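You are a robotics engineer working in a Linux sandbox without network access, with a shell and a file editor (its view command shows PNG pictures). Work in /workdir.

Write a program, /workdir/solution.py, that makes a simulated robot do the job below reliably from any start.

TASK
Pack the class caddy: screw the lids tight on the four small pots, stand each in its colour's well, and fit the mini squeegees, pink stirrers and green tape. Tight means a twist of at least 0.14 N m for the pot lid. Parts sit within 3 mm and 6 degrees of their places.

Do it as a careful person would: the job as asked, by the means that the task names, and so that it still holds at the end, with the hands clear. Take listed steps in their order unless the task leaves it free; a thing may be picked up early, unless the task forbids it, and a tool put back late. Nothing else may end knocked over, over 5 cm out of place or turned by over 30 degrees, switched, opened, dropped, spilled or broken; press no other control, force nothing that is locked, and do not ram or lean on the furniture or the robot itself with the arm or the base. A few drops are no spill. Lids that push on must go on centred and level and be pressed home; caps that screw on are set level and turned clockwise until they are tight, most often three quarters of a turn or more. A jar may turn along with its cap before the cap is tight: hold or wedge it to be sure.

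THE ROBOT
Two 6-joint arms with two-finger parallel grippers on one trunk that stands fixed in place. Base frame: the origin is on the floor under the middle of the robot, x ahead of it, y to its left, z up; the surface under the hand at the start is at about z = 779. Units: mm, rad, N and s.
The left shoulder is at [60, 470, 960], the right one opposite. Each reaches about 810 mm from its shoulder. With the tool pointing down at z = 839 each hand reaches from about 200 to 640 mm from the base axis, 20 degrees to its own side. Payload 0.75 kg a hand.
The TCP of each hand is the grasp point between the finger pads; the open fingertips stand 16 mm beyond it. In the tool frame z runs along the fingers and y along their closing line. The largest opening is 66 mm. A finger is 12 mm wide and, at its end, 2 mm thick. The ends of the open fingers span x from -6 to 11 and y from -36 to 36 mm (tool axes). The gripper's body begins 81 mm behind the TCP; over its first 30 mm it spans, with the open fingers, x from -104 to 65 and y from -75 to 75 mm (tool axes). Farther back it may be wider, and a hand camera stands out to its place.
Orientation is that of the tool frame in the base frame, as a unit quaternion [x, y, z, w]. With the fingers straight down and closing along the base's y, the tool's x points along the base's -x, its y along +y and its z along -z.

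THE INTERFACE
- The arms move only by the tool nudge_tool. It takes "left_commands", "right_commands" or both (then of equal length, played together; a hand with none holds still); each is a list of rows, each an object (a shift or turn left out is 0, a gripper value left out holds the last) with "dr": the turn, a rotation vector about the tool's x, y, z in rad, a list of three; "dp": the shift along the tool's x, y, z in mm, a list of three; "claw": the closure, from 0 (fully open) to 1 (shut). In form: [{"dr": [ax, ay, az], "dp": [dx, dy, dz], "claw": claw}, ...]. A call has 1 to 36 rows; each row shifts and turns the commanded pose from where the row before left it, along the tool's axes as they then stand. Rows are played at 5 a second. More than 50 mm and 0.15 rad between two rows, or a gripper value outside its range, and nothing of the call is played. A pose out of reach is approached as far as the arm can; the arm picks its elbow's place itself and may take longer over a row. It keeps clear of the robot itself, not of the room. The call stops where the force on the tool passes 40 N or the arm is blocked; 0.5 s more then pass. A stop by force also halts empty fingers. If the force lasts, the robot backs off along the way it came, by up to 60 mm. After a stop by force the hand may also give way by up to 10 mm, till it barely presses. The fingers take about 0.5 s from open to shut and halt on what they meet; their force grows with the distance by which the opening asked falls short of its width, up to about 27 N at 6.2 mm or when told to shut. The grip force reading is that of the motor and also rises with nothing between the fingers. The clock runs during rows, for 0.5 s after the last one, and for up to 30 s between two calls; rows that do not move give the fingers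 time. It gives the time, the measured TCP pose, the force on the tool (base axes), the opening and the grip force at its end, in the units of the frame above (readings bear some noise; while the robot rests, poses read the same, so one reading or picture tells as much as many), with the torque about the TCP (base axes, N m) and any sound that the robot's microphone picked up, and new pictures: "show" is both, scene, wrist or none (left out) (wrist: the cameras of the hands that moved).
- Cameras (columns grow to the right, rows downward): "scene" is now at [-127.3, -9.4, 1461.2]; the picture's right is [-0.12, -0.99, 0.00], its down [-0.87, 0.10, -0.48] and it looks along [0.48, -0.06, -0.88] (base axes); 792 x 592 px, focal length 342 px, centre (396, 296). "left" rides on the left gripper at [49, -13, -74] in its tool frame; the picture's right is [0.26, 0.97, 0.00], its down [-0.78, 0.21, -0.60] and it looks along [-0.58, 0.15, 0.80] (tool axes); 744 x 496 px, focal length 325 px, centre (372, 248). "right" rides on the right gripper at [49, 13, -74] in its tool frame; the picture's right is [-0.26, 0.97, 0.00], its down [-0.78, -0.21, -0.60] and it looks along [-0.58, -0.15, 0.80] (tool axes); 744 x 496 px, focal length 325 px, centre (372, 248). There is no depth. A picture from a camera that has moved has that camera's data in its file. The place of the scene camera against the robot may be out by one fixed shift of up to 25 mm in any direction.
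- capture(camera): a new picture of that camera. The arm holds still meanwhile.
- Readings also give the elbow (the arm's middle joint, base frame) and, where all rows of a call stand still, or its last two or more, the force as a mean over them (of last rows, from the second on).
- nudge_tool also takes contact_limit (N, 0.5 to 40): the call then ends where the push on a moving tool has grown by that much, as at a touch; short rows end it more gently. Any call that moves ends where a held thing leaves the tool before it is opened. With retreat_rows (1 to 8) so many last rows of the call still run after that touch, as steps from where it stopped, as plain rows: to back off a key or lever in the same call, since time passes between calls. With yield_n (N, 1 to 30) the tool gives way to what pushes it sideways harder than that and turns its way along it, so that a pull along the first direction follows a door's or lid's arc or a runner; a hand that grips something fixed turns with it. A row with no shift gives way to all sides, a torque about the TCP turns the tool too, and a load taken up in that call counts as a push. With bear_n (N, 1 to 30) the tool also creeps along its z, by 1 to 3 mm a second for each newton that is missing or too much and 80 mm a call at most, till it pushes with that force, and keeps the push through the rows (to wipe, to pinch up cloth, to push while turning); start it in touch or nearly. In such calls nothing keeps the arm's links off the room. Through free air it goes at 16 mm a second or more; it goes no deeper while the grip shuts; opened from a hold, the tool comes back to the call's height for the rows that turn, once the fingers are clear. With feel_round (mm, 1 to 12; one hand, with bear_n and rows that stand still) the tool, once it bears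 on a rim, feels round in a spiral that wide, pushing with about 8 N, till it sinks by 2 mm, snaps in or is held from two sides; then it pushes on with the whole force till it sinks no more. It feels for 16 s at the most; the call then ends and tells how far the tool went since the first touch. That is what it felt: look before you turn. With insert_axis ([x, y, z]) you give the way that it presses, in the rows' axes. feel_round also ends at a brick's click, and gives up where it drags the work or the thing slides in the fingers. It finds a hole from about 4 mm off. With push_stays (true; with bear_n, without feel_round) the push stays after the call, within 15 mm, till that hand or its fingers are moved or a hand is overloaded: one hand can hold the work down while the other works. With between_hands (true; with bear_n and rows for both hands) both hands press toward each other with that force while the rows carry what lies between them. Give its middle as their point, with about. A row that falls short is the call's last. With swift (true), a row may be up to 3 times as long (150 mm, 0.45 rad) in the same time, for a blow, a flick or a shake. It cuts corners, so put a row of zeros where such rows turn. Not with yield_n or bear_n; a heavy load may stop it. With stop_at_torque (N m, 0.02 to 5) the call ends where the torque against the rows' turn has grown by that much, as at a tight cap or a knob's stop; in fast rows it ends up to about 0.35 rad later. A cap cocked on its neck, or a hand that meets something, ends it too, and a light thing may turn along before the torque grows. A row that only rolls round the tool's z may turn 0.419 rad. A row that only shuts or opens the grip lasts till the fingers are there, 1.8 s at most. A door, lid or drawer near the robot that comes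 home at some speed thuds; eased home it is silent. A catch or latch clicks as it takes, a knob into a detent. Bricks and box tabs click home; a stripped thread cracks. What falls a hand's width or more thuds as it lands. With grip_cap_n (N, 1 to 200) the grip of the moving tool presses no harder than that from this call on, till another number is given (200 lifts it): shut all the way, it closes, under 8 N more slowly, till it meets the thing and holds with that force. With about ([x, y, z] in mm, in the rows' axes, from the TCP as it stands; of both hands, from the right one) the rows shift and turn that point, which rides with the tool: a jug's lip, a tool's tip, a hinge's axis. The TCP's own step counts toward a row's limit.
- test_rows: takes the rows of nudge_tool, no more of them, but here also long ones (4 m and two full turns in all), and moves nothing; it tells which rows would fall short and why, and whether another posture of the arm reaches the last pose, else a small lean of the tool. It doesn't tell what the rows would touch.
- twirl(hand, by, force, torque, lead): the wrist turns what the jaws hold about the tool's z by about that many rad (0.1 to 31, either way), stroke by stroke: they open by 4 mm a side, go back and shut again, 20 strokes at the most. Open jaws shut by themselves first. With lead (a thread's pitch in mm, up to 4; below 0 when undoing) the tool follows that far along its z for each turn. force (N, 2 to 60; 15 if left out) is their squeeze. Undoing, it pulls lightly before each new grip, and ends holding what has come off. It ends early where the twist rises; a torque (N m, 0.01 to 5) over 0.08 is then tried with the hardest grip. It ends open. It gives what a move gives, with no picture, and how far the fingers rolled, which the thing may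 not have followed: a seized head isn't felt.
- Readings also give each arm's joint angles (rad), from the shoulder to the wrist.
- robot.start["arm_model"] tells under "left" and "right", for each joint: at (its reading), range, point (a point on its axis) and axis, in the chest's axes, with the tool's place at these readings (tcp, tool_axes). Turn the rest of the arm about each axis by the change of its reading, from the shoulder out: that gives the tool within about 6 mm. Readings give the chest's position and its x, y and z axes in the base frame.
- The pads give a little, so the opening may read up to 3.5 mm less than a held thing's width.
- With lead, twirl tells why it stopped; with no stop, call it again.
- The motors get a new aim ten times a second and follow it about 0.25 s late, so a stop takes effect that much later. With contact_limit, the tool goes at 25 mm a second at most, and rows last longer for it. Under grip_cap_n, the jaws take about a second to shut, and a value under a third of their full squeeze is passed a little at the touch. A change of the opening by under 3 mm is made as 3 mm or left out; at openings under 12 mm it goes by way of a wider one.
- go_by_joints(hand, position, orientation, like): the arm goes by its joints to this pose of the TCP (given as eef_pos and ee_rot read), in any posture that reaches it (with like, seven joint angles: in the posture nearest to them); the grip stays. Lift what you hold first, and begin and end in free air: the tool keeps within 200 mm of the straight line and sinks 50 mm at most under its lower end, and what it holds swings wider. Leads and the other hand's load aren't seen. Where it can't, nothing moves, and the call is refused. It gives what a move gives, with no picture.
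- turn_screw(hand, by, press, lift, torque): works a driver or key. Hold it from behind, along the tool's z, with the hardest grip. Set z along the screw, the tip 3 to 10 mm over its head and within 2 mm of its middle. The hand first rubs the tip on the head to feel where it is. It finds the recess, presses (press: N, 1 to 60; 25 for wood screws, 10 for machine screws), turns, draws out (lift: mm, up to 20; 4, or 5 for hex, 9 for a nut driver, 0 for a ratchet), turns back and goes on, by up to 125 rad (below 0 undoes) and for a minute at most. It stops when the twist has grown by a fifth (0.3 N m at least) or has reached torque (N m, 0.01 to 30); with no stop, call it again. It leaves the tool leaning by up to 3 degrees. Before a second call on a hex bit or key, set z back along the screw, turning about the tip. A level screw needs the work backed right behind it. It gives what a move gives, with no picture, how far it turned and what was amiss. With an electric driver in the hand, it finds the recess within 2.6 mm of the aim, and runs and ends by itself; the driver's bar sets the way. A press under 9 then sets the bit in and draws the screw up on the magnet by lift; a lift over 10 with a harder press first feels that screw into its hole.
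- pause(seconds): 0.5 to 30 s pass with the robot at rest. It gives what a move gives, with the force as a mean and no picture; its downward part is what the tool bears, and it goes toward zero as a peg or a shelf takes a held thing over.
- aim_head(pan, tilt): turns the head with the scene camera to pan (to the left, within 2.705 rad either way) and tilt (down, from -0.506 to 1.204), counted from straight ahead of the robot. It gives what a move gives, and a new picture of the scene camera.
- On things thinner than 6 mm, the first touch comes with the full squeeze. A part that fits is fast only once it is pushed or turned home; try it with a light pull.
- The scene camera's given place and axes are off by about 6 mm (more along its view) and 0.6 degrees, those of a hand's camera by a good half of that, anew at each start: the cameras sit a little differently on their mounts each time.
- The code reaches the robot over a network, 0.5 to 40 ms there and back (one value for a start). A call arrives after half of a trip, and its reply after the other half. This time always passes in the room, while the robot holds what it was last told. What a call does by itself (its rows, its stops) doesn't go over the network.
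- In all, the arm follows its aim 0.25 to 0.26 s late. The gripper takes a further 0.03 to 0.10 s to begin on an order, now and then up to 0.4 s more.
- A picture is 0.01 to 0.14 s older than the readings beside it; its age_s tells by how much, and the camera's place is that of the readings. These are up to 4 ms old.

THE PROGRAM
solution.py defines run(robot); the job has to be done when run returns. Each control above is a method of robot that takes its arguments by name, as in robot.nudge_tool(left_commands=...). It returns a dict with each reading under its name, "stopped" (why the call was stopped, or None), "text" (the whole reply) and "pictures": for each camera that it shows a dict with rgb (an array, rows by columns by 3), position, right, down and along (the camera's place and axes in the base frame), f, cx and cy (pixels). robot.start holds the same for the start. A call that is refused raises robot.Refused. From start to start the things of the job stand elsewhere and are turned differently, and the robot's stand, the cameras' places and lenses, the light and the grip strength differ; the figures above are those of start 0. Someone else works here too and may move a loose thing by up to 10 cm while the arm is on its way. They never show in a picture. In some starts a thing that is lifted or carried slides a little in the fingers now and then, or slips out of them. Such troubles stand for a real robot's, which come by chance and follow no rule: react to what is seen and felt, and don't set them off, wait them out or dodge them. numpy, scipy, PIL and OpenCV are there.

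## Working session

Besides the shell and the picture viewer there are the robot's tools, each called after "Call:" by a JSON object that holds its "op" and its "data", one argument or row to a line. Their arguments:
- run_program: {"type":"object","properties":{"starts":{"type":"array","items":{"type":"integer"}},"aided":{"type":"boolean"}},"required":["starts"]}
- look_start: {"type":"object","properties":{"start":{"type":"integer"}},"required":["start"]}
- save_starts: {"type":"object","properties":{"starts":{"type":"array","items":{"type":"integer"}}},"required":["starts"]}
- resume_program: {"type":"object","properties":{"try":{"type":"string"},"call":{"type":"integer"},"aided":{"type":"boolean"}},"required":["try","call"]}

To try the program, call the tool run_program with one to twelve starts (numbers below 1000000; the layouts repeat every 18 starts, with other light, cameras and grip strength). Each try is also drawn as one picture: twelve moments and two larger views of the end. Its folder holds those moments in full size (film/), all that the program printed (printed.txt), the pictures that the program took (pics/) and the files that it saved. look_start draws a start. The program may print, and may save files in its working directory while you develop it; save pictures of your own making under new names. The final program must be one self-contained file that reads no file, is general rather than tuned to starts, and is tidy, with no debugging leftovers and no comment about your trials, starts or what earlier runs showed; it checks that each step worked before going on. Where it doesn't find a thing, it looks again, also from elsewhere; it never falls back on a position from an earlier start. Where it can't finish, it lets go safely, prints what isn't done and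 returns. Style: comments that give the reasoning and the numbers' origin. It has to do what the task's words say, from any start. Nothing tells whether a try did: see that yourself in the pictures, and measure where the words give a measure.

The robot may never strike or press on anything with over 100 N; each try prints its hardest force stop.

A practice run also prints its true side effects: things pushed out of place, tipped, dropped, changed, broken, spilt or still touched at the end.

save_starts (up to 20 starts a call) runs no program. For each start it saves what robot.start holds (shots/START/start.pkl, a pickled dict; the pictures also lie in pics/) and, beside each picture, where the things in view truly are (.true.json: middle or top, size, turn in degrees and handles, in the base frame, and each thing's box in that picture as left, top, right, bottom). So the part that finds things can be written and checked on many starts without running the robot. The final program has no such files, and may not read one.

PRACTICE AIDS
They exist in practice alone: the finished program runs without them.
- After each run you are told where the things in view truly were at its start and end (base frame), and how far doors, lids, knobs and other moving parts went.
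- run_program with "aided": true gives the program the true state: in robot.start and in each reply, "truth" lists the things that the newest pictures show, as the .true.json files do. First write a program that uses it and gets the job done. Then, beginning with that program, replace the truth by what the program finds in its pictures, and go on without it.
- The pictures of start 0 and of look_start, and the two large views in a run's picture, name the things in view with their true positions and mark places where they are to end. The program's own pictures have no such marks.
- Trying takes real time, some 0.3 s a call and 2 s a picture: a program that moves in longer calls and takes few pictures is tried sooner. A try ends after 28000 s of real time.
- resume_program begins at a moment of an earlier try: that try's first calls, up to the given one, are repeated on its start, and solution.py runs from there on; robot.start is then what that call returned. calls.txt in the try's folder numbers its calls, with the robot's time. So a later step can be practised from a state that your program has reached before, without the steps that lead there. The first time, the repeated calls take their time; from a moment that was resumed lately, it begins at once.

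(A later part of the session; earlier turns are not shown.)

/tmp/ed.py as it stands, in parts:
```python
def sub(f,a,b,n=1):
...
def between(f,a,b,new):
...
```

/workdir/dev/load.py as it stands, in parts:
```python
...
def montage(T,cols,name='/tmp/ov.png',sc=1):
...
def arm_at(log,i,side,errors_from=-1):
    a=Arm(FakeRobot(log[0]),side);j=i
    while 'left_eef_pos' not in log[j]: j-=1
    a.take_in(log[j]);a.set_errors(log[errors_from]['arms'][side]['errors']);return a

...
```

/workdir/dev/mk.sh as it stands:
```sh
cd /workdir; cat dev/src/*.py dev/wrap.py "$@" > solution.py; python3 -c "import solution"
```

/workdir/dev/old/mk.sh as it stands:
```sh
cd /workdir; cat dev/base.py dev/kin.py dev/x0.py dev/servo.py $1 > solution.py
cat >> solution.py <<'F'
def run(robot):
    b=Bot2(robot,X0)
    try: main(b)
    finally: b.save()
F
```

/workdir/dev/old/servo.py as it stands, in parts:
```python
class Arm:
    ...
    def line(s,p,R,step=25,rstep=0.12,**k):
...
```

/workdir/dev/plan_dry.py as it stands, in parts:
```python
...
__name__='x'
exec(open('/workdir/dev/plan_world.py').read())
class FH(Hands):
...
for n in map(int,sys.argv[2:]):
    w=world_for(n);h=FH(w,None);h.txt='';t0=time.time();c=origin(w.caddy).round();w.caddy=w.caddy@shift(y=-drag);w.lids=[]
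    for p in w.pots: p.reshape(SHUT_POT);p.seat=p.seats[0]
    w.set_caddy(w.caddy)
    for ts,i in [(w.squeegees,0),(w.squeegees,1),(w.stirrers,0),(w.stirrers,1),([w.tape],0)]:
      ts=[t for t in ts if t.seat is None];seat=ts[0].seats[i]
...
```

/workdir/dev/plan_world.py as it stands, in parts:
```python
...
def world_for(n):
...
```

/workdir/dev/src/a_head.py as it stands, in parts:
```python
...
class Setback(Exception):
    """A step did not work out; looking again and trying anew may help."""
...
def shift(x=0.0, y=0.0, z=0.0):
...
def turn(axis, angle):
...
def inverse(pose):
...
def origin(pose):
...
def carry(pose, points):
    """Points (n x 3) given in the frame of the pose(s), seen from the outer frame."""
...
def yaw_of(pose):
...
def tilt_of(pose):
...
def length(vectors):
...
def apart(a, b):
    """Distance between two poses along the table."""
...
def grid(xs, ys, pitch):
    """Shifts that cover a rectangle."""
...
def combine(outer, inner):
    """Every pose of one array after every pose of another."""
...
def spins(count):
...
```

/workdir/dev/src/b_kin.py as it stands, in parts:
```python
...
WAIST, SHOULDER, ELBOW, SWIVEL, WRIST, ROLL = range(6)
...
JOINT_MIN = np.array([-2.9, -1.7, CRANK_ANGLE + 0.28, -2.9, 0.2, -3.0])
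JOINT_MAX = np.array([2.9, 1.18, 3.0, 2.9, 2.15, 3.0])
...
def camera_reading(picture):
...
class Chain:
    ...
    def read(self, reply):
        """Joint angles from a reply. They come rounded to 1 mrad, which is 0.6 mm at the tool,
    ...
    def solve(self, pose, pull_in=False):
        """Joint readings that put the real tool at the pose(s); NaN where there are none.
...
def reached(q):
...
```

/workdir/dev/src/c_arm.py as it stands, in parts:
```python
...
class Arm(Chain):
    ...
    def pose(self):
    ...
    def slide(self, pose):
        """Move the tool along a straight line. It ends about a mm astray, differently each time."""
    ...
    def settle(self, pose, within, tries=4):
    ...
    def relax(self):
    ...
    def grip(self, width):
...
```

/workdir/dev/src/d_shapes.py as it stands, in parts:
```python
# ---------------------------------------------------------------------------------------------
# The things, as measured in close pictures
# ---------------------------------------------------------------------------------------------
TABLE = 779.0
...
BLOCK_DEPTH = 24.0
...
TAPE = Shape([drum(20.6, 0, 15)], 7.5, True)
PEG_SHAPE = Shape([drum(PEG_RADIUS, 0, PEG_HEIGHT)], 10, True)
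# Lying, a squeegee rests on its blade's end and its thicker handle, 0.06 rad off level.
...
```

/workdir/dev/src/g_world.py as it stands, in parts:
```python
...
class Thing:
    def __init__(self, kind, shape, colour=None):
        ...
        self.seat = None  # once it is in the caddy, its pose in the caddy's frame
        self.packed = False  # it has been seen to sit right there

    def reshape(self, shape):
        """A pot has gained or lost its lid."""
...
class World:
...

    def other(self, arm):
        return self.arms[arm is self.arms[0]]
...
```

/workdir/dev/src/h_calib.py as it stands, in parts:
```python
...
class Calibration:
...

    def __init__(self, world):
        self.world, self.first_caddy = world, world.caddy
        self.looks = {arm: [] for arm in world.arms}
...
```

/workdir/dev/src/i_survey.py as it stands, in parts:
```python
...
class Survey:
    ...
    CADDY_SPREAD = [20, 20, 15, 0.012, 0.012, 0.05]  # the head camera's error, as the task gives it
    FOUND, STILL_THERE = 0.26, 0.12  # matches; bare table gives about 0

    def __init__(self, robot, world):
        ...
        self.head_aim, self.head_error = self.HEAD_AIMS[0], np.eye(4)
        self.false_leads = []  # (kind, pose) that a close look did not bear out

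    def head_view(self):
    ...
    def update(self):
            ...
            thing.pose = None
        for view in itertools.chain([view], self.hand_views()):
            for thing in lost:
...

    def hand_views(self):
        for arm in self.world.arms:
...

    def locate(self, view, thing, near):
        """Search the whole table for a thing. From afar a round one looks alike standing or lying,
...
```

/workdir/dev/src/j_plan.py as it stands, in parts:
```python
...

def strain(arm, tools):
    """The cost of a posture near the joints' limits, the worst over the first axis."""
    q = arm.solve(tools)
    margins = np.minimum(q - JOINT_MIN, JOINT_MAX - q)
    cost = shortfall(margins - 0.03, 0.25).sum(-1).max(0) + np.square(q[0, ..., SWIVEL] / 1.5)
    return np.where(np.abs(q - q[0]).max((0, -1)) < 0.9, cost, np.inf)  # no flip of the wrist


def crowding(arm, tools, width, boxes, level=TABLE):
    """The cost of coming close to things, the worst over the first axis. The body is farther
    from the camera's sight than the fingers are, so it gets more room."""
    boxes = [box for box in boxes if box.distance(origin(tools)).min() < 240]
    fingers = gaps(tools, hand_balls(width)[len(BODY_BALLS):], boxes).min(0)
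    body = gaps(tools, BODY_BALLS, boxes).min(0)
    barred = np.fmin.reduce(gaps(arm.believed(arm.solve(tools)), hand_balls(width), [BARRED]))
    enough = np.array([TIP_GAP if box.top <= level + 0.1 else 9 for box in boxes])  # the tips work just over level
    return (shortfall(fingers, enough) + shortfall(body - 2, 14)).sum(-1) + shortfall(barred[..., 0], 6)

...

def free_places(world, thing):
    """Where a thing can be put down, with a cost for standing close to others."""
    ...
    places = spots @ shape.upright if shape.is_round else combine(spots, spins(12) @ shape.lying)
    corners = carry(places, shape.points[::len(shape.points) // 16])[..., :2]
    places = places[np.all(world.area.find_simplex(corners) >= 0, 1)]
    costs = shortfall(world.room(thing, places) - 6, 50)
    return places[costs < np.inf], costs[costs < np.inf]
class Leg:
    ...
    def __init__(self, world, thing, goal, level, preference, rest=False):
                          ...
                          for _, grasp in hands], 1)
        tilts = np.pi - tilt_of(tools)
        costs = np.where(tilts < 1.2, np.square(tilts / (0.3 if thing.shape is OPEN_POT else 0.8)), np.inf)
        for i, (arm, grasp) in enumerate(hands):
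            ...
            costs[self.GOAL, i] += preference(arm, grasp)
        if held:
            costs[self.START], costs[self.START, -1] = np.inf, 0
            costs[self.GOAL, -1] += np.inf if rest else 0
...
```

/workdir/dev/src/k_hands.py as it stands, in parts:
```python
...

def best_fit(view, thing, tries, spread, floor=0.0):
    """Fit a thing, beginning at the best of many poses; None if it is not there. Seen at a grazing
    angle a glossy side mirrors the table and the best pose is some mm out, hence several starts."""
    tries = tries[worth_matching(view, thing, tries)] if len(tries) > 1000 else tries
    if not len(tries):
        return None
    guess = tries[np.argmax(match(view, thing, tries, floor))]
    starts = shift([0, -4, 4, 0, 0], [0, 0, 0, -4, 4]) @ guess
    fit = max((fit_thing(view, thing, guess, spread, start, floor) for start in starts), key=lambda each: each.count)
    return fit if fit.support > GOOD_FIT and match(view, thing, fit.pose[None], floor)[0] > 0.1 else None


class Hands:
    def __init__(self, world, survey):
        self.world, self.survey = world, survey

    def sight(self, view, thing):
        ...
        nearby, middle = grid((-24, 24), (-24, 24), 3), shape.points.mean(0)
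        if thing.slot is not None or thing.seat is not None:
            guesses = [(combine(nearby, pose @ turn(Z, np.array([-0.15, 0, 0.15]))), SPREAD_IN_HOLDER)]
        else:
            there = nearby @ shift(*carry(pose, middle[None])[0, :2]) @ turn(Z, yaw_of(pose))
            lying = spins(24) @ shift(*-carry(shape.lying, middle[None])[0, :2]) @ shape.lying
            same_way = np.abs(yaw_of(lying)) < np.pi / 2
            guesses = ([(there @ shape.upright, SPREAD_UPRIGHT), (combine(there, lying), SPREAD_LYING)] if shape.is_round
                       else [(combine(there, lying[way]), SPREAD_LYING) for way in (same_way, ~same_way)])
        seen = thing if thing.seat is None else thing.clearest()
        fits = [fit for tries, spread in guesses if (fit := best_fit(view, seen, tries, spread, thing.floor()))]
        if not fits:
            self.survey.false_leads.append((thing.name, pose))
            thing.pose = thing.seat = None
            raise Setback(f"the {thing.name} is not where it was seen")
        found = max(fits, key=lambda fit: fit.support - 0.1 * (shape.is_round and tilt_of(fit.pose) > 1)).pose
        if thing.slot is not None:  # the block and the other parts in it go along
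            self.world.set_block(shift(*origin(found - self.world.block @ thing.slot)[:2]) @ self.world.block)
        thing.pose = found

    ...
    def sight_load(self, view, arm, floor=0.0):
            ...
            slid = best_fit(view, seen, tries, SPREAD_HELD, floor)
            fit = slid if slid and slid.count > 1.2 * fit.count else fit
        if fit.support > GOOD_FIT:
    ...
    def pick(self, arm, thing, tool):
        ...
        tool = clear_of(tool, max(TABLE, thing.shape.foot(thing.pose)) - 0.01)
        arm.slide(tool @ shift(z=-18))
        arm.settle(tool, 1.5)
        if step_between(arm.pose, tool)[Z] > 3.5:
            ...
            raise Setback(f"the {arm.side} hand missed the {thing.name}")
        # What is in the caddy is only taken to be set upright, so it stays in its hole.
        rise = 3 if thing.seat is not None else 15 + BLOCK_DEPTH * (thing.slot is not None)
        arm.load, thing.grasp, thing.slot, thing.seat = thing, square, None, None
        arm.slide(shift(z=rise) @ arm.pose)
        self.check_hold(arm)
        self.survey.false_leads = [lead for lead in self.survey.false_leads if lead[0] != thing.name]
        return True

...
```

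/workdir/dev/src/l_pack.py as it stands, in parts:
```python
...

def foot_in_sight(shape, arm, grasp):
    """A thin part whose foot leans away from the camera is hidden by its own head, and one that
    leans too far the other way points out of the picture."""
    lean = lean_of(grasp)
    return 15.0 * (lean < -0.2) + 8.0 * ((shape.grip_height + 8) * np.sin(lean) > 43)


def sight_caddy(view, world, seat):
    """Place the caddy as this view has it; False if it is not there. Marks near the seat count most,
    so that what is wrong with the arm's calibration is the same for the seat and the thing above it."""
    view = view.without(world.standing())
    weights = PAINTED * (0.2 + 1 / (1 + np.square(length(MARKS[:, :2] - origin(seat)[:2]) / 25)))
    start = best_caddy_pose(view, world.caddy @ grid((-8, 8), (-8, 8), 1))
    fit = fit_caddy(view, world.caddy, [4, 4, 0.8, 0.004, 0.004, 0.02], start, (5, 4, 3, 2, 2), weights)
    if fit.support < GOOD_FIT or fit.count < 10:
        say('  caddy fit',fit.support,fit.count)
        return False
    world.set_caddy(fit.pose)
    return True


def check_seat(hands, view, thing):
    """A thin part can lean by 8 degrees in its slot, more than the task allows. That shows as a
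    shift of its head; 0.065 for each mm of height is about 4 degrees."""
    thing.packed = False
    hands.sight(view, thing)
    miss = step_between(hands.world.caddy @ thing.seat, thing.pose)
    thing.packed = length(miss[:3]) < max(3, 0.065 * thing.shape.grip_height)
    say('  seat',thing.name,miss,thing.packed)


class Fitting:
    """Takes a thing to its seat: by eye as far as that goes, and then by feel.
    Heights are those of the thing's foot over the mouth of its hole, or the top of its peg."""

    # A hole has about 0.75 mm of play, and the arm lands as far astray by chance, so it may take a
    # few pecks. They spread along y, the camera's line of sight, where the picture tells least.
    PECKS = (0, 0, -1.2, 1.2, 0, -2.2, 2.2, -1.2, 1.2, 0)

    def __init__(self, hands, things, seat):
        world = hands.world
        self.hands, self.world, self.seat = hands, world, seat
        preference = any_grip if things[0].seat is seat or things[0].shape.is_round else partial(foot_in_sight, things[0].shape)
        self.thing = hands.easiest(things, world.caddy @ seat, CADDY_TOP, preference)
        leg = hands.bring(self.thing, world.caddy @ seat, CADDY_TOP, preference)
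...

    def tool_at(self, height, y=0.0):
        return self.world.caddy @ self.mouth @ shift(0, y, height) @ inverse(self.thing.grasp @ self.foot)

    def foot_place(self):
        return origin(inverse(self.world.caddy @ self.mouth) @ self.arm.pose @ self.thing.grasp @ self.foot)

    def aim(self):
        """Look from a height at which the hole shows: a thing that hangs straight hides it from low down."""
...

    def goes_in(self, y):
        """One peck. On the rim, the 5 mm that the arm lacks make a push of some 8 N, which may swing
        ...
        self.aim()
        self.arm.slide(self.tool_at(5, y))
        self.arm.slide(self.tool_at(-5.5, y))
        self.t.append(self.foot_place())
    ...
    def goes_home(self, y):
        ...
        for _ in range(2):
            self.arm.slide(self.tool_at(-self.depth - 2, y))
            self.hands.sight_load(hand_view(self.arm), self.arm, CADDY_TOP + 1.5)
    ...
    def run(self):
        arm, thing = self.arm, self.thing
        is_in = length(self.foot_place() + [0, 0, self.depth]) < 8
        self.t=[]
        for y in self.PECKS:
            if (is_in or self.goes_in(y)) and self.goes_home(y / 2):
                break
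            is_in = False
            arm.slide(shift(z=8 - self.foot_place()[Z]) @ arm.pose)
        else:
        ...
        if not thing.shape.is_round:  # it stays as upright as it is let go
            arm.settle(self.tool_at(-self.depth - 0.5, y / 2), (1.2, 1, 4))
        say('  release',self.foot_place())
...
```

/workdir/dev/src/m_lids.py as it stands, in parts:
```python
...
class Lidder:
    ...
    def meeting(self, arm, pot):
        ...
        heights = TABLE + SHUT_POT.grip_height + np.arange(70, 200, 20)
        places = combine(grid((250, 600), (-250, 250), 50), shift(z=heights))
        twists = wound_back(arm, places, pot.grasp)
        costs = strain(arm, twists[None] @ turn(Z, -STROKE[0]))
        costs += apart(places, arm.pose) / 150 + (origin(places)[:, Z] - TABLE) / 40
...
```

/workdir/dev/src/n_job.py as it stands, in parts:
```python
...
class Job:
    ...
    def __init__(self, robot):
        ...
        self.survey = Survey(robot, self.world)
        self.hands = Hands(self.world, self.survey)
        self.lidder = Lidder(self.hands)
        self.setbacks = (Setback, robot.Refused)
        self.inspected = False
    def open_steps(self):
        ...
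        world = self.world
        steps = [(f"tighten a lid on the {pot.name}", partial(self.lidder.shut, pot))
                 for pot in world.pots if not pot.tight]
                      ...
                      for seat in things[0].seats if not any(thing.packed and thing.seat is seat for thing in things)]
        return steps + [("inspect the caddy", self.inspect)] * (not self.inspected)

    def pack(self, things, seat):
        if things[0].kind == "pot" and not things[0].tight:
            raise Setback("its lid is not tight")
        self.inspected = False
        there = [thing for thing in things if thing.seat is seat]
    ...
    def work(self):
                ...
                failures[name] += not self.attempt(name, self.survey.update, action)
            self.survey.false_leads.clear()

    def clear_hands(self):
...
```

```bash
cd /workdir; cat dev/plan_world.py; (python3 dev/plan_dry.py 35 2 3 4 6 7 8 > /tmp/pa.txt & python3 dev/plan_dry.py 35 9 10 15 16 17 > /tmp/pb.txt; wait); cat /tmp/pa.txt /tmp/pb.txt; python3 dev/plan_dry.py 20 8 3 9
```

```text
exec(open('/workdir/dev/data.py').read())
def world_for(n):
    st=pickle.load(open('/workdir/shots/%d/start.pkl'%n,'rb'))
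    TR={}
    for f in glob.glob('/workdir/shots/%d/pics/*.true.json'%n):
        d=json.load(open(f));d=d if isinstance(d,list) else d.get('things',d)
        for t in d: TR[t['name'],tuple(t['centre'])]=t
    TR=list(TR.values());T=true_things(TR)
    w=World([Arm(FakeRobot(st),s) for s in('left','right')]);w.set_caddy(true_caddy(TR))
    for t in w.things:
        x=next((x for x in T if x[0]==t.tones[0]),None)
        if x: T=[y for y in T if y is not x];t.pose=x[2]
    b=[t for t in TR if 'block' in t['name']][0];w.block=shift(*b['centre'][:2],808)@turn(Z,np.radians(b['yaw']))
    w.area=Delaunay(np.vstack([carry(t.pose, circle(22, 0))[:, :2] for t in w.standing()]+[carry(w.caddy, MARKS)[:, :2]]))
    return w
if __name__=='__main__':
  for n in range(18):
    w=world_for(n);print(n,len(w.standing()),end='; ')
2 [540.  20.]  |sq R+0.79> L+0.79 c1 |sq R-0.52> L+0.79 c3 |st R+0.52 c1 |st R+0.39 c2 |ta R-0.79 c5
3 [ 516. -109.]  |sq R+0.52 c2 |sq R+0.26 c4 |st R-0.00 c0 |st R-0.13 c1 |ta R-0.13 c0
4 [533. -71.]  |sq R-0.79> L+0.79 c1 |sq R-0.52> R+0.79 c4 |st R-0.13 c0 |st R-0.13 c1 |ta R-0.26 c0
6 [543.  43.]  |sq R-0.92> L+0.79 c1 |sq R-0.52> L+0.79 c3 |st R+0.52 c5 |st R+0.52 c1 |ta L-0.65 c2
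7 [546. -30.]  |sq R-0.92> L+0.79 c1 |sq R-0.52> L+0.79 c4 |st R+0.39 c0 |st R+0.26 c2 |ta R+0.52 c2
8 [588. -19.]  |sq R-1.05> L+0.79 c1 |sq R-0.52> L+0.92 c8 |st R+0.52 c1 |st R+0.39 c2 |ta R-0.79 c5
9 [548.  31.]  |sq FAIL |sq FAIL |st R+0.52 c3 |st R+0.52 c1 |ta R+0.65 c11
10 [530.  41.]  |sq R+0.79> L+0.79 c2 |sq R-0.52> L+0.79 c3 |st R+0.52 c1 |st R+0.39 c2 |ta L+0.52 c1
15 [526. -11.]  |sq R+0.79> L+0.79 c1 |sq R-0.52> L+0.79 c3 |st R+0.26 c0 |st R-0.13 c1 |ta R-0.39 c3
16 [476.  79.]  |sq R+1.18> L+0.79 c2 |sq R-0.52> L+0.92 c5 |st R+0.52 c1 |st R+0.39 c2 |ta R-0.00> L+0.13 c0
17 [520.  21.]  |sq R-0.92> L+0.79 c1 |sq R-0.52> L+0.79 c3 |st R+0.39 c0 |st R+0.26 c2 |ta R-0.79 c5
8 [588. -19.]  |sq R-1.05> L+0.79 c2 |sq FAIL |st R+0.52 c5 |st R+0.52 c1 |ta R-0.79 c5
3 [ 516. -109.]  |sq R+0.92 c3 |sq R+0.26 c8 |st R-0.00 c0 |st R-0.13 c1 |ta R-0.13 c0
9 [548.  31.]  |sq R-0.79> L+0.79 c1 |sq R-0.52> R-0.79> L+0.79 c3 |st R+0.65 c9 |st R+0.52 c1 |ta R+0.13> L-0.65 c4
```

```bash
cd /workdir; cat > /tmp/lay.py <<'E'
__name__='x'
exec(open('/workdir/dev/plan_world.py').read())
T=[]
for n in range(18):
    w=world_for(n);img=np.full((280,400,3),255,np.uint8);P=lambda p:np.c_[200-p[:,1]*.4,300-p[:,0]*.42].astype(np.int32)
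    cv2.polylines(img,[cv2.convexHull(P(w.area.points))],True,(200,200,200))
    for pose,s in((w.caddy,CADDY_SIZE),(w.block,BLOCK_SIZE)): cv2.polylines(img,[cv2.convexHull(P(carry(pose,slab((s[0],s[1],0)))))],True,(0,0,0))
    for t in w.standing(): cv2.fillConvexPoly(img,cv2.convexHull(P(carry(t.pose,t.shape.points))),{'pot':(255,0,0),'lid':(60,60,60),'tape':(0,200,0),'squeegee':(0,150,150),'stirrer':(200,0,200)}[t.kind])
    cv2.line(img,(200,0),(200,280),(220,220,255));cv2.line(img,(0,224),(400,224),(220,220,255));cv2.putText(img,str(n),(5,20),0,.7,(0,0,0));T.append(img)
montage(T,5,sc=.8)
E
python3 /tmp/lay.py
```

```text
(no output)
```

View /tmp/ov.png

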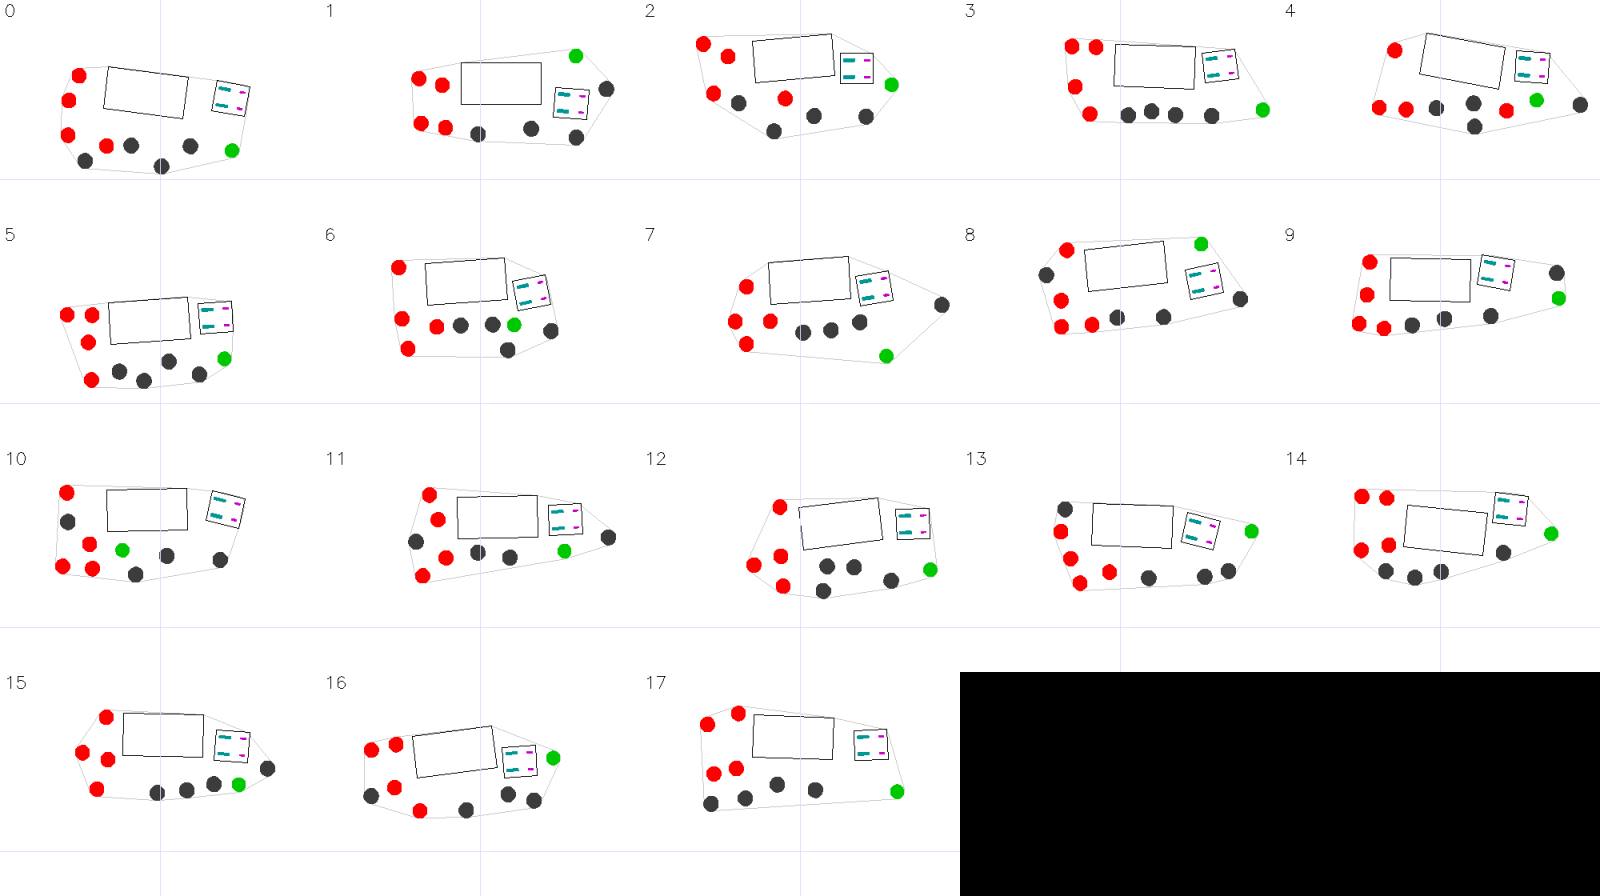

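```bash
cd /workdir; cat > /tmp/lay2.py <<'E'
__name__='x'
exec(open('/workdir/dev/plan_world.py').read())
T=[]
for n in range(18):
    w=world_for(n);st=w.arms[0].robot.start;p=st['pictures']['scene'];v=View(p,camera_reading(p))
    print(n,st['left_eef_pos'][:2],st['right_eef_pos'][:2],end='; ')
    u,vv=np.meshgrid(np.arange(400),np.arange(260));pts=np.stack([(300-vv)/.42,(200-u)/.4,np.full(u.shape,TABLE)],-1)
    img=sample(p['rgb'],v.project(pts.reshape(-1,3)).reshape(260,400,2));P=lambda p:np.c_[200-p[:,1]*.4,300-p[:,0]*.42].astype(np.int32)
    cv2.polylines(img,[cv2.convexHull(P(w.area.points))],True,(0,255,255))
    for s in('left','right'): cv2.circle(img,tuple(P(np.array([st[s+'_eef_pos']]))[0].tolist()),9,(255,0,255))
    cv2.putText(img,str(n),(5,20),0,.7,(0,0,0));T.append(img)
montage(T,5,sc=.9)
E
python3 /tmp/lay2.py
```

```text
0 [326.9, 134.0] [322.7, -140.8]; 1 [287.1, 20.8] [350.5, -341.7]; 2 [342.1, 83.3] [375.4, -181.8]; 3 [351.0, 26.7] [343.0, -353.2]; 4 [348.0, 55.2] [387.4, -243.3]; 5 [326.0, 136.3] [323.8, -138.7]; 6 [332.5, 117.3] [310.9, -168.9]; 7 [347.2, 59.6] [281.7, -214.0]; 8 [349.3, 44.5] [341.9, -240.7]; 9 [346.8, 57.6] [343.8, -237.0]; 10 [264.3, 116.5] [323.9, -140.3]; 11 [344.2, 74.9] [333.6, -252.0]; 12 [352.5, 3.1] [412.3, -384.1]; 13 [346.3, 66.5] [365.0, -308.9]; 14 [347.6, 57.0] [386.0, -323.4]; 15 [344.4, 74.4] [369.7, -285.5]; 16 [322.7, 143.9] [269.5, -103.7]; 17 [326.9, 133.4] [322.5, -142.0]; 
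```

View /tmp/ov.png

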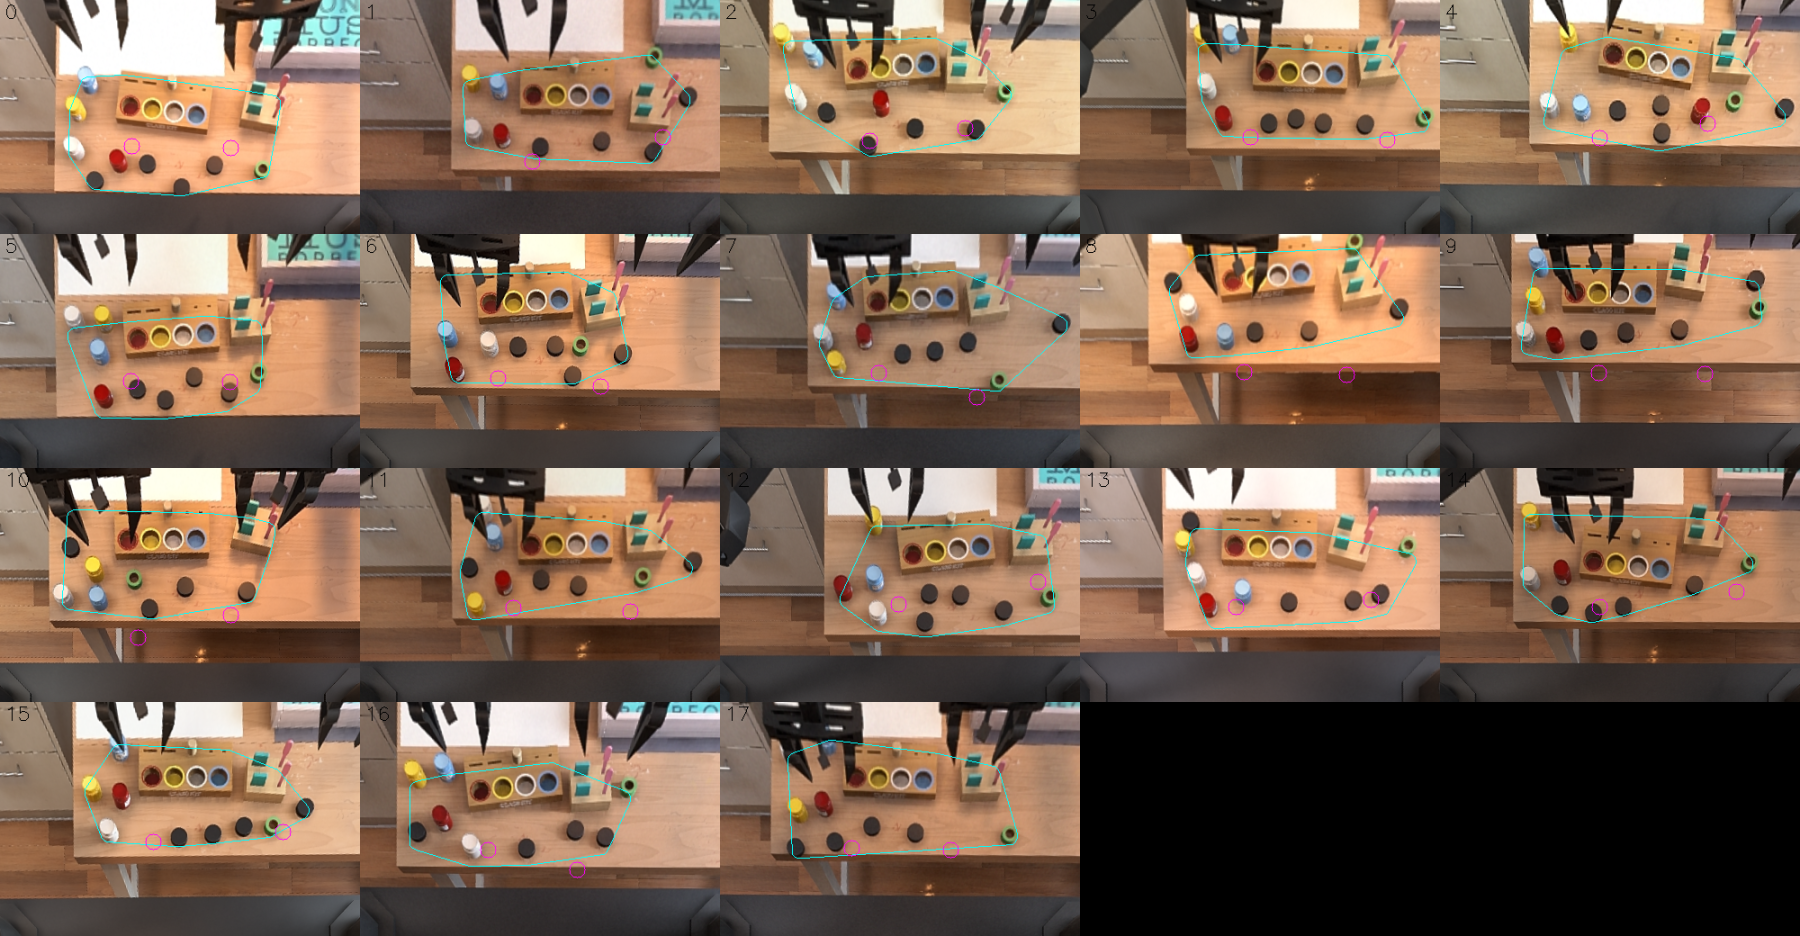

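```bash
cd /workdir; cp -r dev/src dev/old/src_033; cat > /tmp/e2.py <<'E'
exec(open('/tmp/ed.py').read())
# ---- close look
between('k_hands.py','def best_fit(','class Hands','''def best_fit(view, thing, tries, spread, floor=0.0):
    """Fit a thing, beginning at the best of many poses; None if it is not there."""
    tries = tries[worth_matching(view, thing, tries)] if len(tries) > 1000 else tries
    if not len(tries):
        return None
    fit = fit_thing(view, thing, tries[np.argmax(match(view, thing, tries, floor))], spread, floor=floor)
    return fit if fit.support > GOOD_FIT and match(view, thing, fit.pose[None], floor)[0] > 0.15 else None


''')
between('k_hands.py','''        if thing.slot is not None or thing.seat is not None:
            guesses''','        found = max(fits','''        if thing.slot is not None or thing.seat is not None:
            guesses = [(combine(nearby, pose @ turn(Z, np.array([-0.15, 0, 0.15]))), SPREAD_IN_HOLDER, thing.floor())]
        else:
            there = nearby @ shift(*carry(pose, middle[None])[0, :2]) @ turn(Z, yaw_of(pose))
            lying = spins(24) @ shift(*-carry(shape.lying, middle[None])[0, :2]) @ shape.lying
            same_way = np.abs(yaw_of(lying)) < np.pi / 2
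            guesses = [(combine(there, lying[way]), SPREAD_LYING, 0.0) for way in (same_way, ~same_way)]
            if shape.is_round:
                # Seen from nearly above, a pot's glossy side mirrors the table, and its foot is lost.
                floors = [0.0] + [TABLE + 5] * (thing.kind == "pot")
                guesses += [(there @ shape.upright, SPREAD_UPRIGHT, floor) for floor in floors]
        seen = thing if thing.seat is None else thing.clearest()
        fits = [fit for guess in guesses if (fit := best_fit(view, seen, *guess))]
        if not fits:
            thing.false_leads.append(pose)
            thing.pose = thing.seat = None
            raise Setback(f"the {thing.name} is not where it was seen")
''')
sub('k_hands.py','''fit = slid if slid and slid.count > 1.2 * fit.count else fit''','''fit = slid if slid and slid.support > (0.75 if fit.support > GOOD_FIT else GOOD_FIT) else fit''')
between('k_hands.py','''        # What is in the caddy is only taken''','''        arm.load, thing.grasp, thing.slot''','''        rise = 15 + BLOCK_DEPTH * (thing.slot is not None or thing.seat is not None)
''')
sub('k_hands.py','''        self.survey.false_leads = [lead for lead in self.survey.false_leads if lead[0] != thing.name]
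''','''        thing.false_leads = []
''')
sub('k_hands.py','''        arm.slide(tool @ shift(z=-18))
''','''        if np.ptp(carry(thing.pose, thing.shape.points)[:, Z]) < 5:  # so flat that the tips must touch down
            tool = shift(z=-TIP_GAP - 1) @ tool
        arm.slide(tool @ shift(z=-18))
''')
sub('k_hands.py','''    def __init__(self, world, survey):
        self.world, self.survey = world, survey''','''    def __init__(self, world):
        self.world = world''')
sub('n_job.py','Hands(self.world, self.survey)','Hands(self.world)')
sub('n_job.py','''            self.survey.false_leads.clear()
''','')
sub('g_world.py','''        self.packed = False  # it has been seen to sit right there
''','''        self.packed = False  # it has been seen to sit right there
        self.false_leads = []  # poses at which it was seen from afar, but not from close by
''')
sub('g_world.py','''    def other(self, arm):''','''    def survey_area(self):
        """There is surely table between the things. Its front edge runs square to the robot."""
        points = np.vstack([carry(thing.pose, circle(22, 0)) for thing in self.standing()] + [carry(self.caddy, MARKS)])
        low, high = points.min(0), points.max(0)
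        self.area = Delaunay(np.vstack([points[:, :2], [[low[X] + 10, low[Y] + 10], [low[X] + 10, high[Y] - 10]]]))

    def over_table(self, points):
        """Whether all these points (last but one axis) lie over that area."""
        return np.all(self.area.find_simplex(points[..., :2]) >= 0, -1)

    def other(self, arm):''')
sub('j_plan.py','''    corners = carry(places, shape.points[::len(shape.points) // 16])[..., :2]
    places = places[np.all(world.area.find_simplex(corners) >= 0, 1)]
''','''    places = places[world.over_table(carry(places, shape.points[::len(shape.points) // 16]))]
    for lead in [lead for other in world.things for lead in other.false_leads]:  # something may be there after all
        places = places[apart(places, lead) > 60]
''')
sub('m_lids.py','''        places = combine(grid((250, 600), (-250, 250), 50), shift(z=heights))
''','''        places = combine(grid((250, 600), (-250, 250), 50), shift(z=heights))
        places = places[world.over_table(carry(places, circle(25, 0, 8)))]  # in case it slips
''')
# ---- survey
sub('i_survey.py','''    FOUND, STILL_THERE = 0.26, 0.12  # matches; bare table gives about 0''','''    SURE, FOUND, STILL_THERE = 0.45, 0.26, 0.12  # matches; bare table gives about 0''')
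sub('i_survey.py','''        self.false_leads = []  # (kind, pose) that a close look did not bear out
''','')
between('i_survey.py','''        for view in itertools.chain([view], self.hand_views()):''','    def hand_views','''        scores = dict.fromkeys(lost, -np.inf)
        for view in itertools.chain([view], self.hand_views()):
            for thing in lost:
                scores[thing] = self.locate(view, thing, near[thing], scores[thing])
            lost = [thing for thing in lost if thing.pose is None or thing.false_leads and scores[thing] < self.SURE]
            if not lost:
                break
        if world.area is None:
            world.survey_area()

''')
between('i_survey.py','    def locate(',None,'''    def locate(self, view, thing, near, to_beat):
        """Search the whole table for a thing, and give the best score so far. From afar a round thing
        looks alike standing or lying, so that is left to the close look before it is gripped."""
        world = self.world
        if thing.slot is not None and world.block is None:
            self.find_block(view, [part for part in world.things if part.slot is not None])
        if thing.slot is not None and (world.block is None or thing.pose is not None):
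            return to_beat
        attitudes = [thing.shape.upright] if thing.shape.is_round else spins(24) @ thing.shape.lying
        poses = np.concatenate([each[worth_matching(view, thing, each)] for each in (TABLE_GRID @ a for a in attitudes)])
        if not len(poses):
            return to_beat
        matches = match(view, thing, poses)
        # Of equal matches the nearer is the likelier, and one that has misled before the less likely.
        scores = matches - apart(poses, near) / 4000 - 0.15 * sum(apart(poses, lead) < 20 for lead in thing.false_leads)
        for best in np.argsort(-scores):
            if scores[best] > to_beat and matches[best] > self.FOUND and world.room(thing, poses[best]) > -8:
                thing.pose, thing.slot = poses[best], None
                return scores[best]
        return to_beat
''')
# ---- planning
between('j_plan.py','def strain(','def crowding','''def strain(arm, tools):
    """The cost of a posture near the joints' limits, the worst over the first axis."""
    q = arm.solve(tools)
    margins = np.minimum(q - JOINT_MIN, JOINT_MAX - q)
    cost = shortfall(margins - 0.03, 0.25).sum(-1).max(0) + np.square(q[0, ..., SWIVEL] / 1.5)
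    return np.where(np.abs(q - q[0]).max((0, -1)) < 0.9, cost, np.inf)  # no flip of the wrist


def awkwardness(arm, tools, fair_tilt=0.8):
    """The cost of gripping or letting go at these poses, for the tool's tilt and the arm's strain."""
    tilts = np.pi - tilt_of(tools)
    costs = np.where(tilts < 1.2, np.square(tilts / fair_tilt), np.inf)
    costs[tilts < 1.2] += strain(arm, comings_and_goings(tools[tilts < 1.2])[:3])
    return costs


''')
between('j_plan.py','''        tilts = np.pi - tilt_of(tools)
        costs = np.where(tilts < 1.2, np.square(tilts / (0.3''','        if held:\n            costs[self.START]','''        fair_tilt = 0.3 if thing.shape is OPEN_POT else 0.8
        costs = np.stack([awkwardness(arm, tools[:, i], fair_tilt) for i, (arm, _) in enumerate(hands)], 1)
        costs[self.GOAL] += [[preference(*hand)] for hand in hands]
''')
sub('j_plan.py','''def free_places(''','''def best_grip(world, tools, width, boxes, level, extra=0.0):
    """Of many tool poses the easiest for either arm: its cost, the arm and the pose."""
    grips = []
    for arm in world.arms:
        costs = awkwardness(arm, tools) + extra
        open_ = costs < np.inf
        if open_.any():
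            costs[open_] += crowding(arm, comings_and_goings(tools[open_]), width, boxes, level)
        grips.append((costs.min(), arm, tools.reshape(-1, 4, 4)[costs.argmin()]))
    return min(grips, key=lambda grip: grip[0])


def free_places(''')
# ---- packing
between('l_pack.py','def foot_in_sight','def check_seat','''def foot_in_sight(shape, arm, grasp):
    """A thin part whose foot leans away from the camera is hidden by its own head, and one that
    leans too far the other way points out of the picture."""
    lean = lean_of(grasp)
    return (15.0 * (lean < -0.2) + 8.0 * ((shape.grip_height + 8) * np.sin(lean) > 43)) * (not shape.is_round)


def nearness(seat):
    """Weights for the caddy's marks. Those near a seat count most, so that what is wrong with the
    arm's calibration is the same for the seat and for the thing above it."""
    return PAINTED * (0.2 + 1 / (1 + np.square(length(MARKS[:, :2] - origin(seat)[:2]) / 25)))


def sight_caddy(view, world, seat):
    """Place the caddy as this view has it; False if it is not there."""
    view = view.without(world.standing())
    start = best_caddy_pose(view, world.caddy @ grid((-8, 8), (-8, 8), 1))
    fit = fit_caddy(view, world.caddy, [4, 4, 0.8, 0.004, 0.004, 0.02], start, (5, 4, 3, 2, 2), nearness(seat))
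    if fit.support < GOOD_FIT or fit.count < 10:
        say('  caddy fit',fit.support,fit.count)
        return False
    world.set_caddy(fit.pose)
    return True


class Puller:
    """The back row of a caddy that stands far off is hard or impossible to reach over the pots.
    It is then first drawn nearer, by the wall between its middle wells."""

    PULL = 36.0  # leaves a margin to the 5 cm by which a thing may end out of place
    WALL = shift(*np.mean(list(WELLS.values()), 0))

    def __init__(self, world):
        self.world, self.done = world, False

    def with_caddy(self, pose):
        world = copy.copy(self.world)
        world.caddy = pose
        return world

    def hardest_seat(self, caddy):
        """The cost of the hardest place to fill, were the caddy to stand there."""
        world, costs = self.world, []
        boxes = FURNITURE + self.with_caddy(caddy).holders()
        boxes += [box for pot in world.pots for box in SHUT_POT.boxes(caddy @ pot.seats[0])]
        for thing in world.squeegees[0], world.stirrers[0], world.tape:
            shape = thing.shape
            for seat in thing.seats:
                tools = clear_of((caddy @ seat @ shape.alike)[:, None] @ inverse(GRASPS), CADDY_TOP)
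                costs.append(best_grip(world, tools, shape.width + RELEASE, boxes, CADDY_TOP,
                                       foot_in_sight(shape, None, GRASPS))[0])
                boxes += shape.boxes(caddy @ seat)
        say('  seats',np.array(costs))
        return max(costs)

    def run(self):
        world = self.world
        pulls = shift(y=-np.arange(0, self.PULL + 1, 4))
        room = self.with_caddy(None).room(Thing("caddy", CADDY), world.caddy @ pulls)
        pull = pulls[np.flatnonzero(room > min(room[0] - 1, 8))[-1]]
        self.done = self.hardest_seat(world.caddy) <= self.hardest_seat(world.caddy @ pull) + RELAY_COST
        if self.done:
            return
        tools = clear_of((world.caddy @ self.WALL @ spins(2))[:, None] @ inverse(GRASPS), CADDY_TOP)
        _, arm, tool = best_grip(world, tools, 30, world.obstacles(), CADDY_TOP)
        tool = inverse(world.caddy) @ shift(z=-TIP_GAP - 10) @ tool  # the tips go 10 mm into the wells
        arm.grip(30)
        world.travel(arm, arm.solve(shift(z=LIFT) @ world.caddy @ tool @ shift(z=-LOOK_BACK / 2)))
        if not sight_caddy(hand_view(arm), world, self.WALL):
            raise Setback("the caddy is not where it was seen")
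        arm.slide(shift(z=20) @ world.caddy @ tool)
        arm.settle(world.caddy @ tool, 2.5)
        arm.grip(0)
        if 9 < arm.width < 26:  # the wall is 13 mm thick at its thinnest
            self.done = True  # whatever comes of it, a second pull could take it too far
            hold = inverse(world.caddy) @ arm.pose
            arm.settle(world.caddy @ pull @ hold, 3)
            arm.relax()
            world.set_caddy(arm.pose @ inverse(hold))
        arm.grip(30)
        arm.slide(shift(z=LIFT) @ arm.pose)
        if not self.done:
            raise Setback("the fingers missed the caddy")


''')
between('l_pack.py','''        preference = any_grip if things[0].seat''','''        self.thing = hands''','''        preference = partial(foot_in_sight, things[0].shape)
''')
between('l_pack.py','''
    def tool_at(self, height''','''    def foot_place''','''        # The hand looks from a height at which the hole shows: a thing that hangs straight hides it from low down.
        self.vantage = [0.0, 0.0, np.interp(abs(lean_of(self.thing.grasp)), (0.1, 0.4), (26, 14))]

    def tool_at(self, x, y, height):
        return self.world.caddy @ self.mouth @ shift(x, y, height) @ inverse(self.thing.grasp @ self.foot)

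''')
between('l_pack.py','    def aim(self):','    def goes_in','''    def best_vantage(self, view):
        """Where the hand has to stand for its camera to get the seat into the picture."""
        world, arm = self.world, self.arm
        places = np.array(list(itertools.product((0, -18, 18), range(-45, 46, 15), (14, 26, 40))))
        tools, halfway = self.tool_at(*places.T), self.tool_at(*(places + [0, 0, 5]).T / 2)
        free = gaps(np.stack([tools, halfway]), world.balls(arm), world.obstacles()).min((0, -1)) > 3
        shows = view.shows(view.project(MARKS, arm.pose @ inverse(tools) @ world.caddy))
        scores = np.minimum(shows @ nearness(self.seat), 30) - length(places) / 10  # 30: two slots' worth
        return places[np.argmax(np.where(free & reached(arm.solve(tools)), scores, -np.inf))]

    def aim(self):
        for _ in range(2):
            self.world.travel(self.arm, self.arm.solve(self.tool_at(*self.vantage)))
            view = hand_view(self.arm)
            self.hands.sight_load(view, self.arm)
            if sight_caddy(view, self.world, self.seat):
                return
            self.vantage = self.best_vantage(view)
            say('  vantage',self.vantage)
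        raise Setback("the caddy is not where it was seen")

''')
sub('l_pack.py','self.tool_at(5, y)','self.tool_at(0, y, 5)');sub('l_pack.py','self.tool_at(-5.5, y)','self.tool_at(0, y, -5.5)')
sub('l_pack.py','self.tool_at(-self.depth - 2, y)','self.tool_at(0, y, -self.depth - 2)');sub('l_pack.py','self.tool_at(-self.depth - 0.5, y / 2)','self.tool_at(0, y / 2, -self.depth - 0.5)')
sub('l_pack.py','''        is_in = length(self.foot_place() + [0, 0, self.depth]) < 8
''','');sub('l_pack.py','(is_in or self.goes_in(y))','self.goes_in(y)');sub('l_pack.py','''            is_in = False
''','')
sub('d_shapes.py','''PEG_SHAPE = ''','''CADDY = Shape([slab((*CADDY_SIZE[:2], 0), CADDY_SIZE)], CADDY_SIZE[Z], False)
PEG_SHAPE = ''')
# ---- job
sub('n_job.py','''        self.lidder = Lidder(self.hands)
''','''        self.puller, self.lidder = Puller(self.world), Lidder(self.hands)
''')
between('n_job.py','''        steps = [(f"tighten''','''        return steps +''','''        steps = [("bring the caddy within reach", self.puller.run)] * (not self.puller.done)
        steps += [(f"tighten a lid on the {pot.name}", partial(self.lidder.shut, pot)) for pot in world.pots if not pot.tight]
        for things in [[pot] for pot in world.pots if pot.tight] + [world.squeegees, world.stirrers, [world.tape]]:
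            steps += [(f"fit a {things[0].name} at {origin(seat)[X]:+.0f} mm", partial(self.pack, things, seat))
                      for seat in things[0].seats if not any(thing.packed and thing.seat is seat for thing in things)]
''')
sub('n_job.py','''        if things[0].kind == "pot" and not things[0].tight:
            raise Setback("its lid is not tight")
''','')
sub('n_job.py','''steps += [(f"tighten a lid on the {pot.name}",''','''steps += [(f"shut the {pot.name} for packing",''')
E
python3 /tmp/e2.py && sed -i 's/^    w.area=Delaunay.*/    w.survey_area()/' dev/plan_world.py && sed -i 's/FH(w,None)/FH(w)/' dev/plan_dry.py && cat > /tmp/pl.py <<'E'
__name__='x'
exec(open('/workdir/dev/plan_world.py').read())
say=lambda *a:print(a[1].round(),end=' ')
for n in range(18):
    w=world_for(n);p=Puller(w);t=time.time();print(n,end=' ')
    class Stop(Exception):pass
    def tr(*a): raise Stop()
    for a in w.arms: a.grip=lambda x:0
    w.travel=lambda arm,q:(print('PULL',arm.side,q.round(2),end=''),tr())
    try: p.run()
    except Stop: pass
    print(' %.1fs'%(time.time()-t))
E
python3 /tmp/pl.py; python3 dev/plan_dry.py 36 9 8 3 16
```

```text
0 [0. 3. 0. 1. 0.] [0. 3. 0. 1. 0.]  0.3s
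1 [0. 4. 0. 1. 0.] [0. 3. 0. 1. 0.]  0.2s
2 [0. 4. 9. 2. 5.] [0. 4. 1. 1. 3.]  0.1s
3 [3. 4. 0. 1. 0.] [1. 3. 0. 1. 0.]  0.2s
4 [ 3. 10.  0.  1.  2.] [1. 7. 0. 1. 0.]  0.1s
5 [0. 3. 0. 1. 0.] [0. 3. 0. 1. 0.]  0.3s
6 [ 0.  4. 10.  8.  3.] [0. 4. 6. 1. 1.]  0.1s
7 [ 1. 10.  0.  1.  4.] [1. 7. 0. 1. 3.]  0.1s
8 [ 3. inf  9.  5. 12.] [ 1. 10.  1.  1.  4.] PULL right [ 0.91  0.86  1.07 -0.81  0.78  1.27] 0.1s
9 [ 0.  4. 10.  3.  9.] [0. 4. 9. 1. 4.]  0.1s
10 [ 0.  4. 10.  2.  3.] [0. 4. 4. 1. 1.]  0.1s
11 [1. 5. 0. 1. 2.] [1. 5. 0. 1. 1.]  0.2s
12 [1. 3. 0. 1. 0.] [0. 3. 0. 1. 0.]  0.2s
13 [0. 5. 0. 1. 1.] [0. 4. 0. 1. 0.]  0.2s
14 [0. 4. 0. 1. 1.] [0. 3. 0. 1. 0.]  0.2s
15 [1. 5. 1. 1. 5.] [0. 4. 0. 1. 3.]  0.1s
16 [0. 3. 9. 2. 0.] [0. 3. 1. 1. 0.]  0.2s
17 [0. 4. 1. 1. 4.] [0. 3. 0. 2. 1.]  0.1s
9 [548.  31.]  |sq R+0.79> L+0.65 c1 |sq R-0.52> L+0.65 c3 |st R+0.52 c2 |st R+0.39 c2 |ta R+0.65 c11
8 [588. -19.]  |sq R-1.05> L+0.79 c1 |sq R-0.52> L+0.92 c8 |st R+0.52 c1 |st R+0.39 c2 |ta R-0.79 c4
3 [ 516. -109.]  |sq R+0.52 c2 |sq R+0.26 c3 |st R-0.00 c0 |st R-0.13 c1 |ta R-0.13 c0
16 [476.  79.]  |sq R+0.92> L+0.79 c2 |sq R-0.52> L+0.79 c3 |st R+0.52 c1 |st R+0.39 c2 |ta R-0.00> L+0.13 c0
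```

```bash
cd /workdir; sed -i 's/return (15.0 \* (lean < -0.2)/return (25.0 * (lean < -0.2)/' dev/src/l_pack.py; python3 dev/plan_dry.py 0 3 5 9 16; sh dev/mk.sh
```

```text
3 [ 516. -109.]  |sq R+0.92 c4 |sq R-0.52> R+0.79 c3 |st R-0.13 c0 |st R-0.13 c1 |ta R-0.26 c0
5 [426.  33.]  |sq R+0.79> L+0.79 c2 |sq R-0.52> L+0.92 c5 |st R+0.26 c0 |st R-0.13 c1 |ta R-0.39 c2
9 [548.  31.]  |sq R+0.79> L+0.79 c1 |sq R-0.52> L+0.79 c3 |st R+0.79 c10 |st R+0.52 c3 |ta R+0.13> L-0.79 c9
16 [476.  79.]  |sq R+0.92> L+0.79 c2 |sq R-0.52> L+0.79 c3 |st R+0.65 c10 |st R+0.52 c2 |ta R-0.00> L+0.26 c0
```

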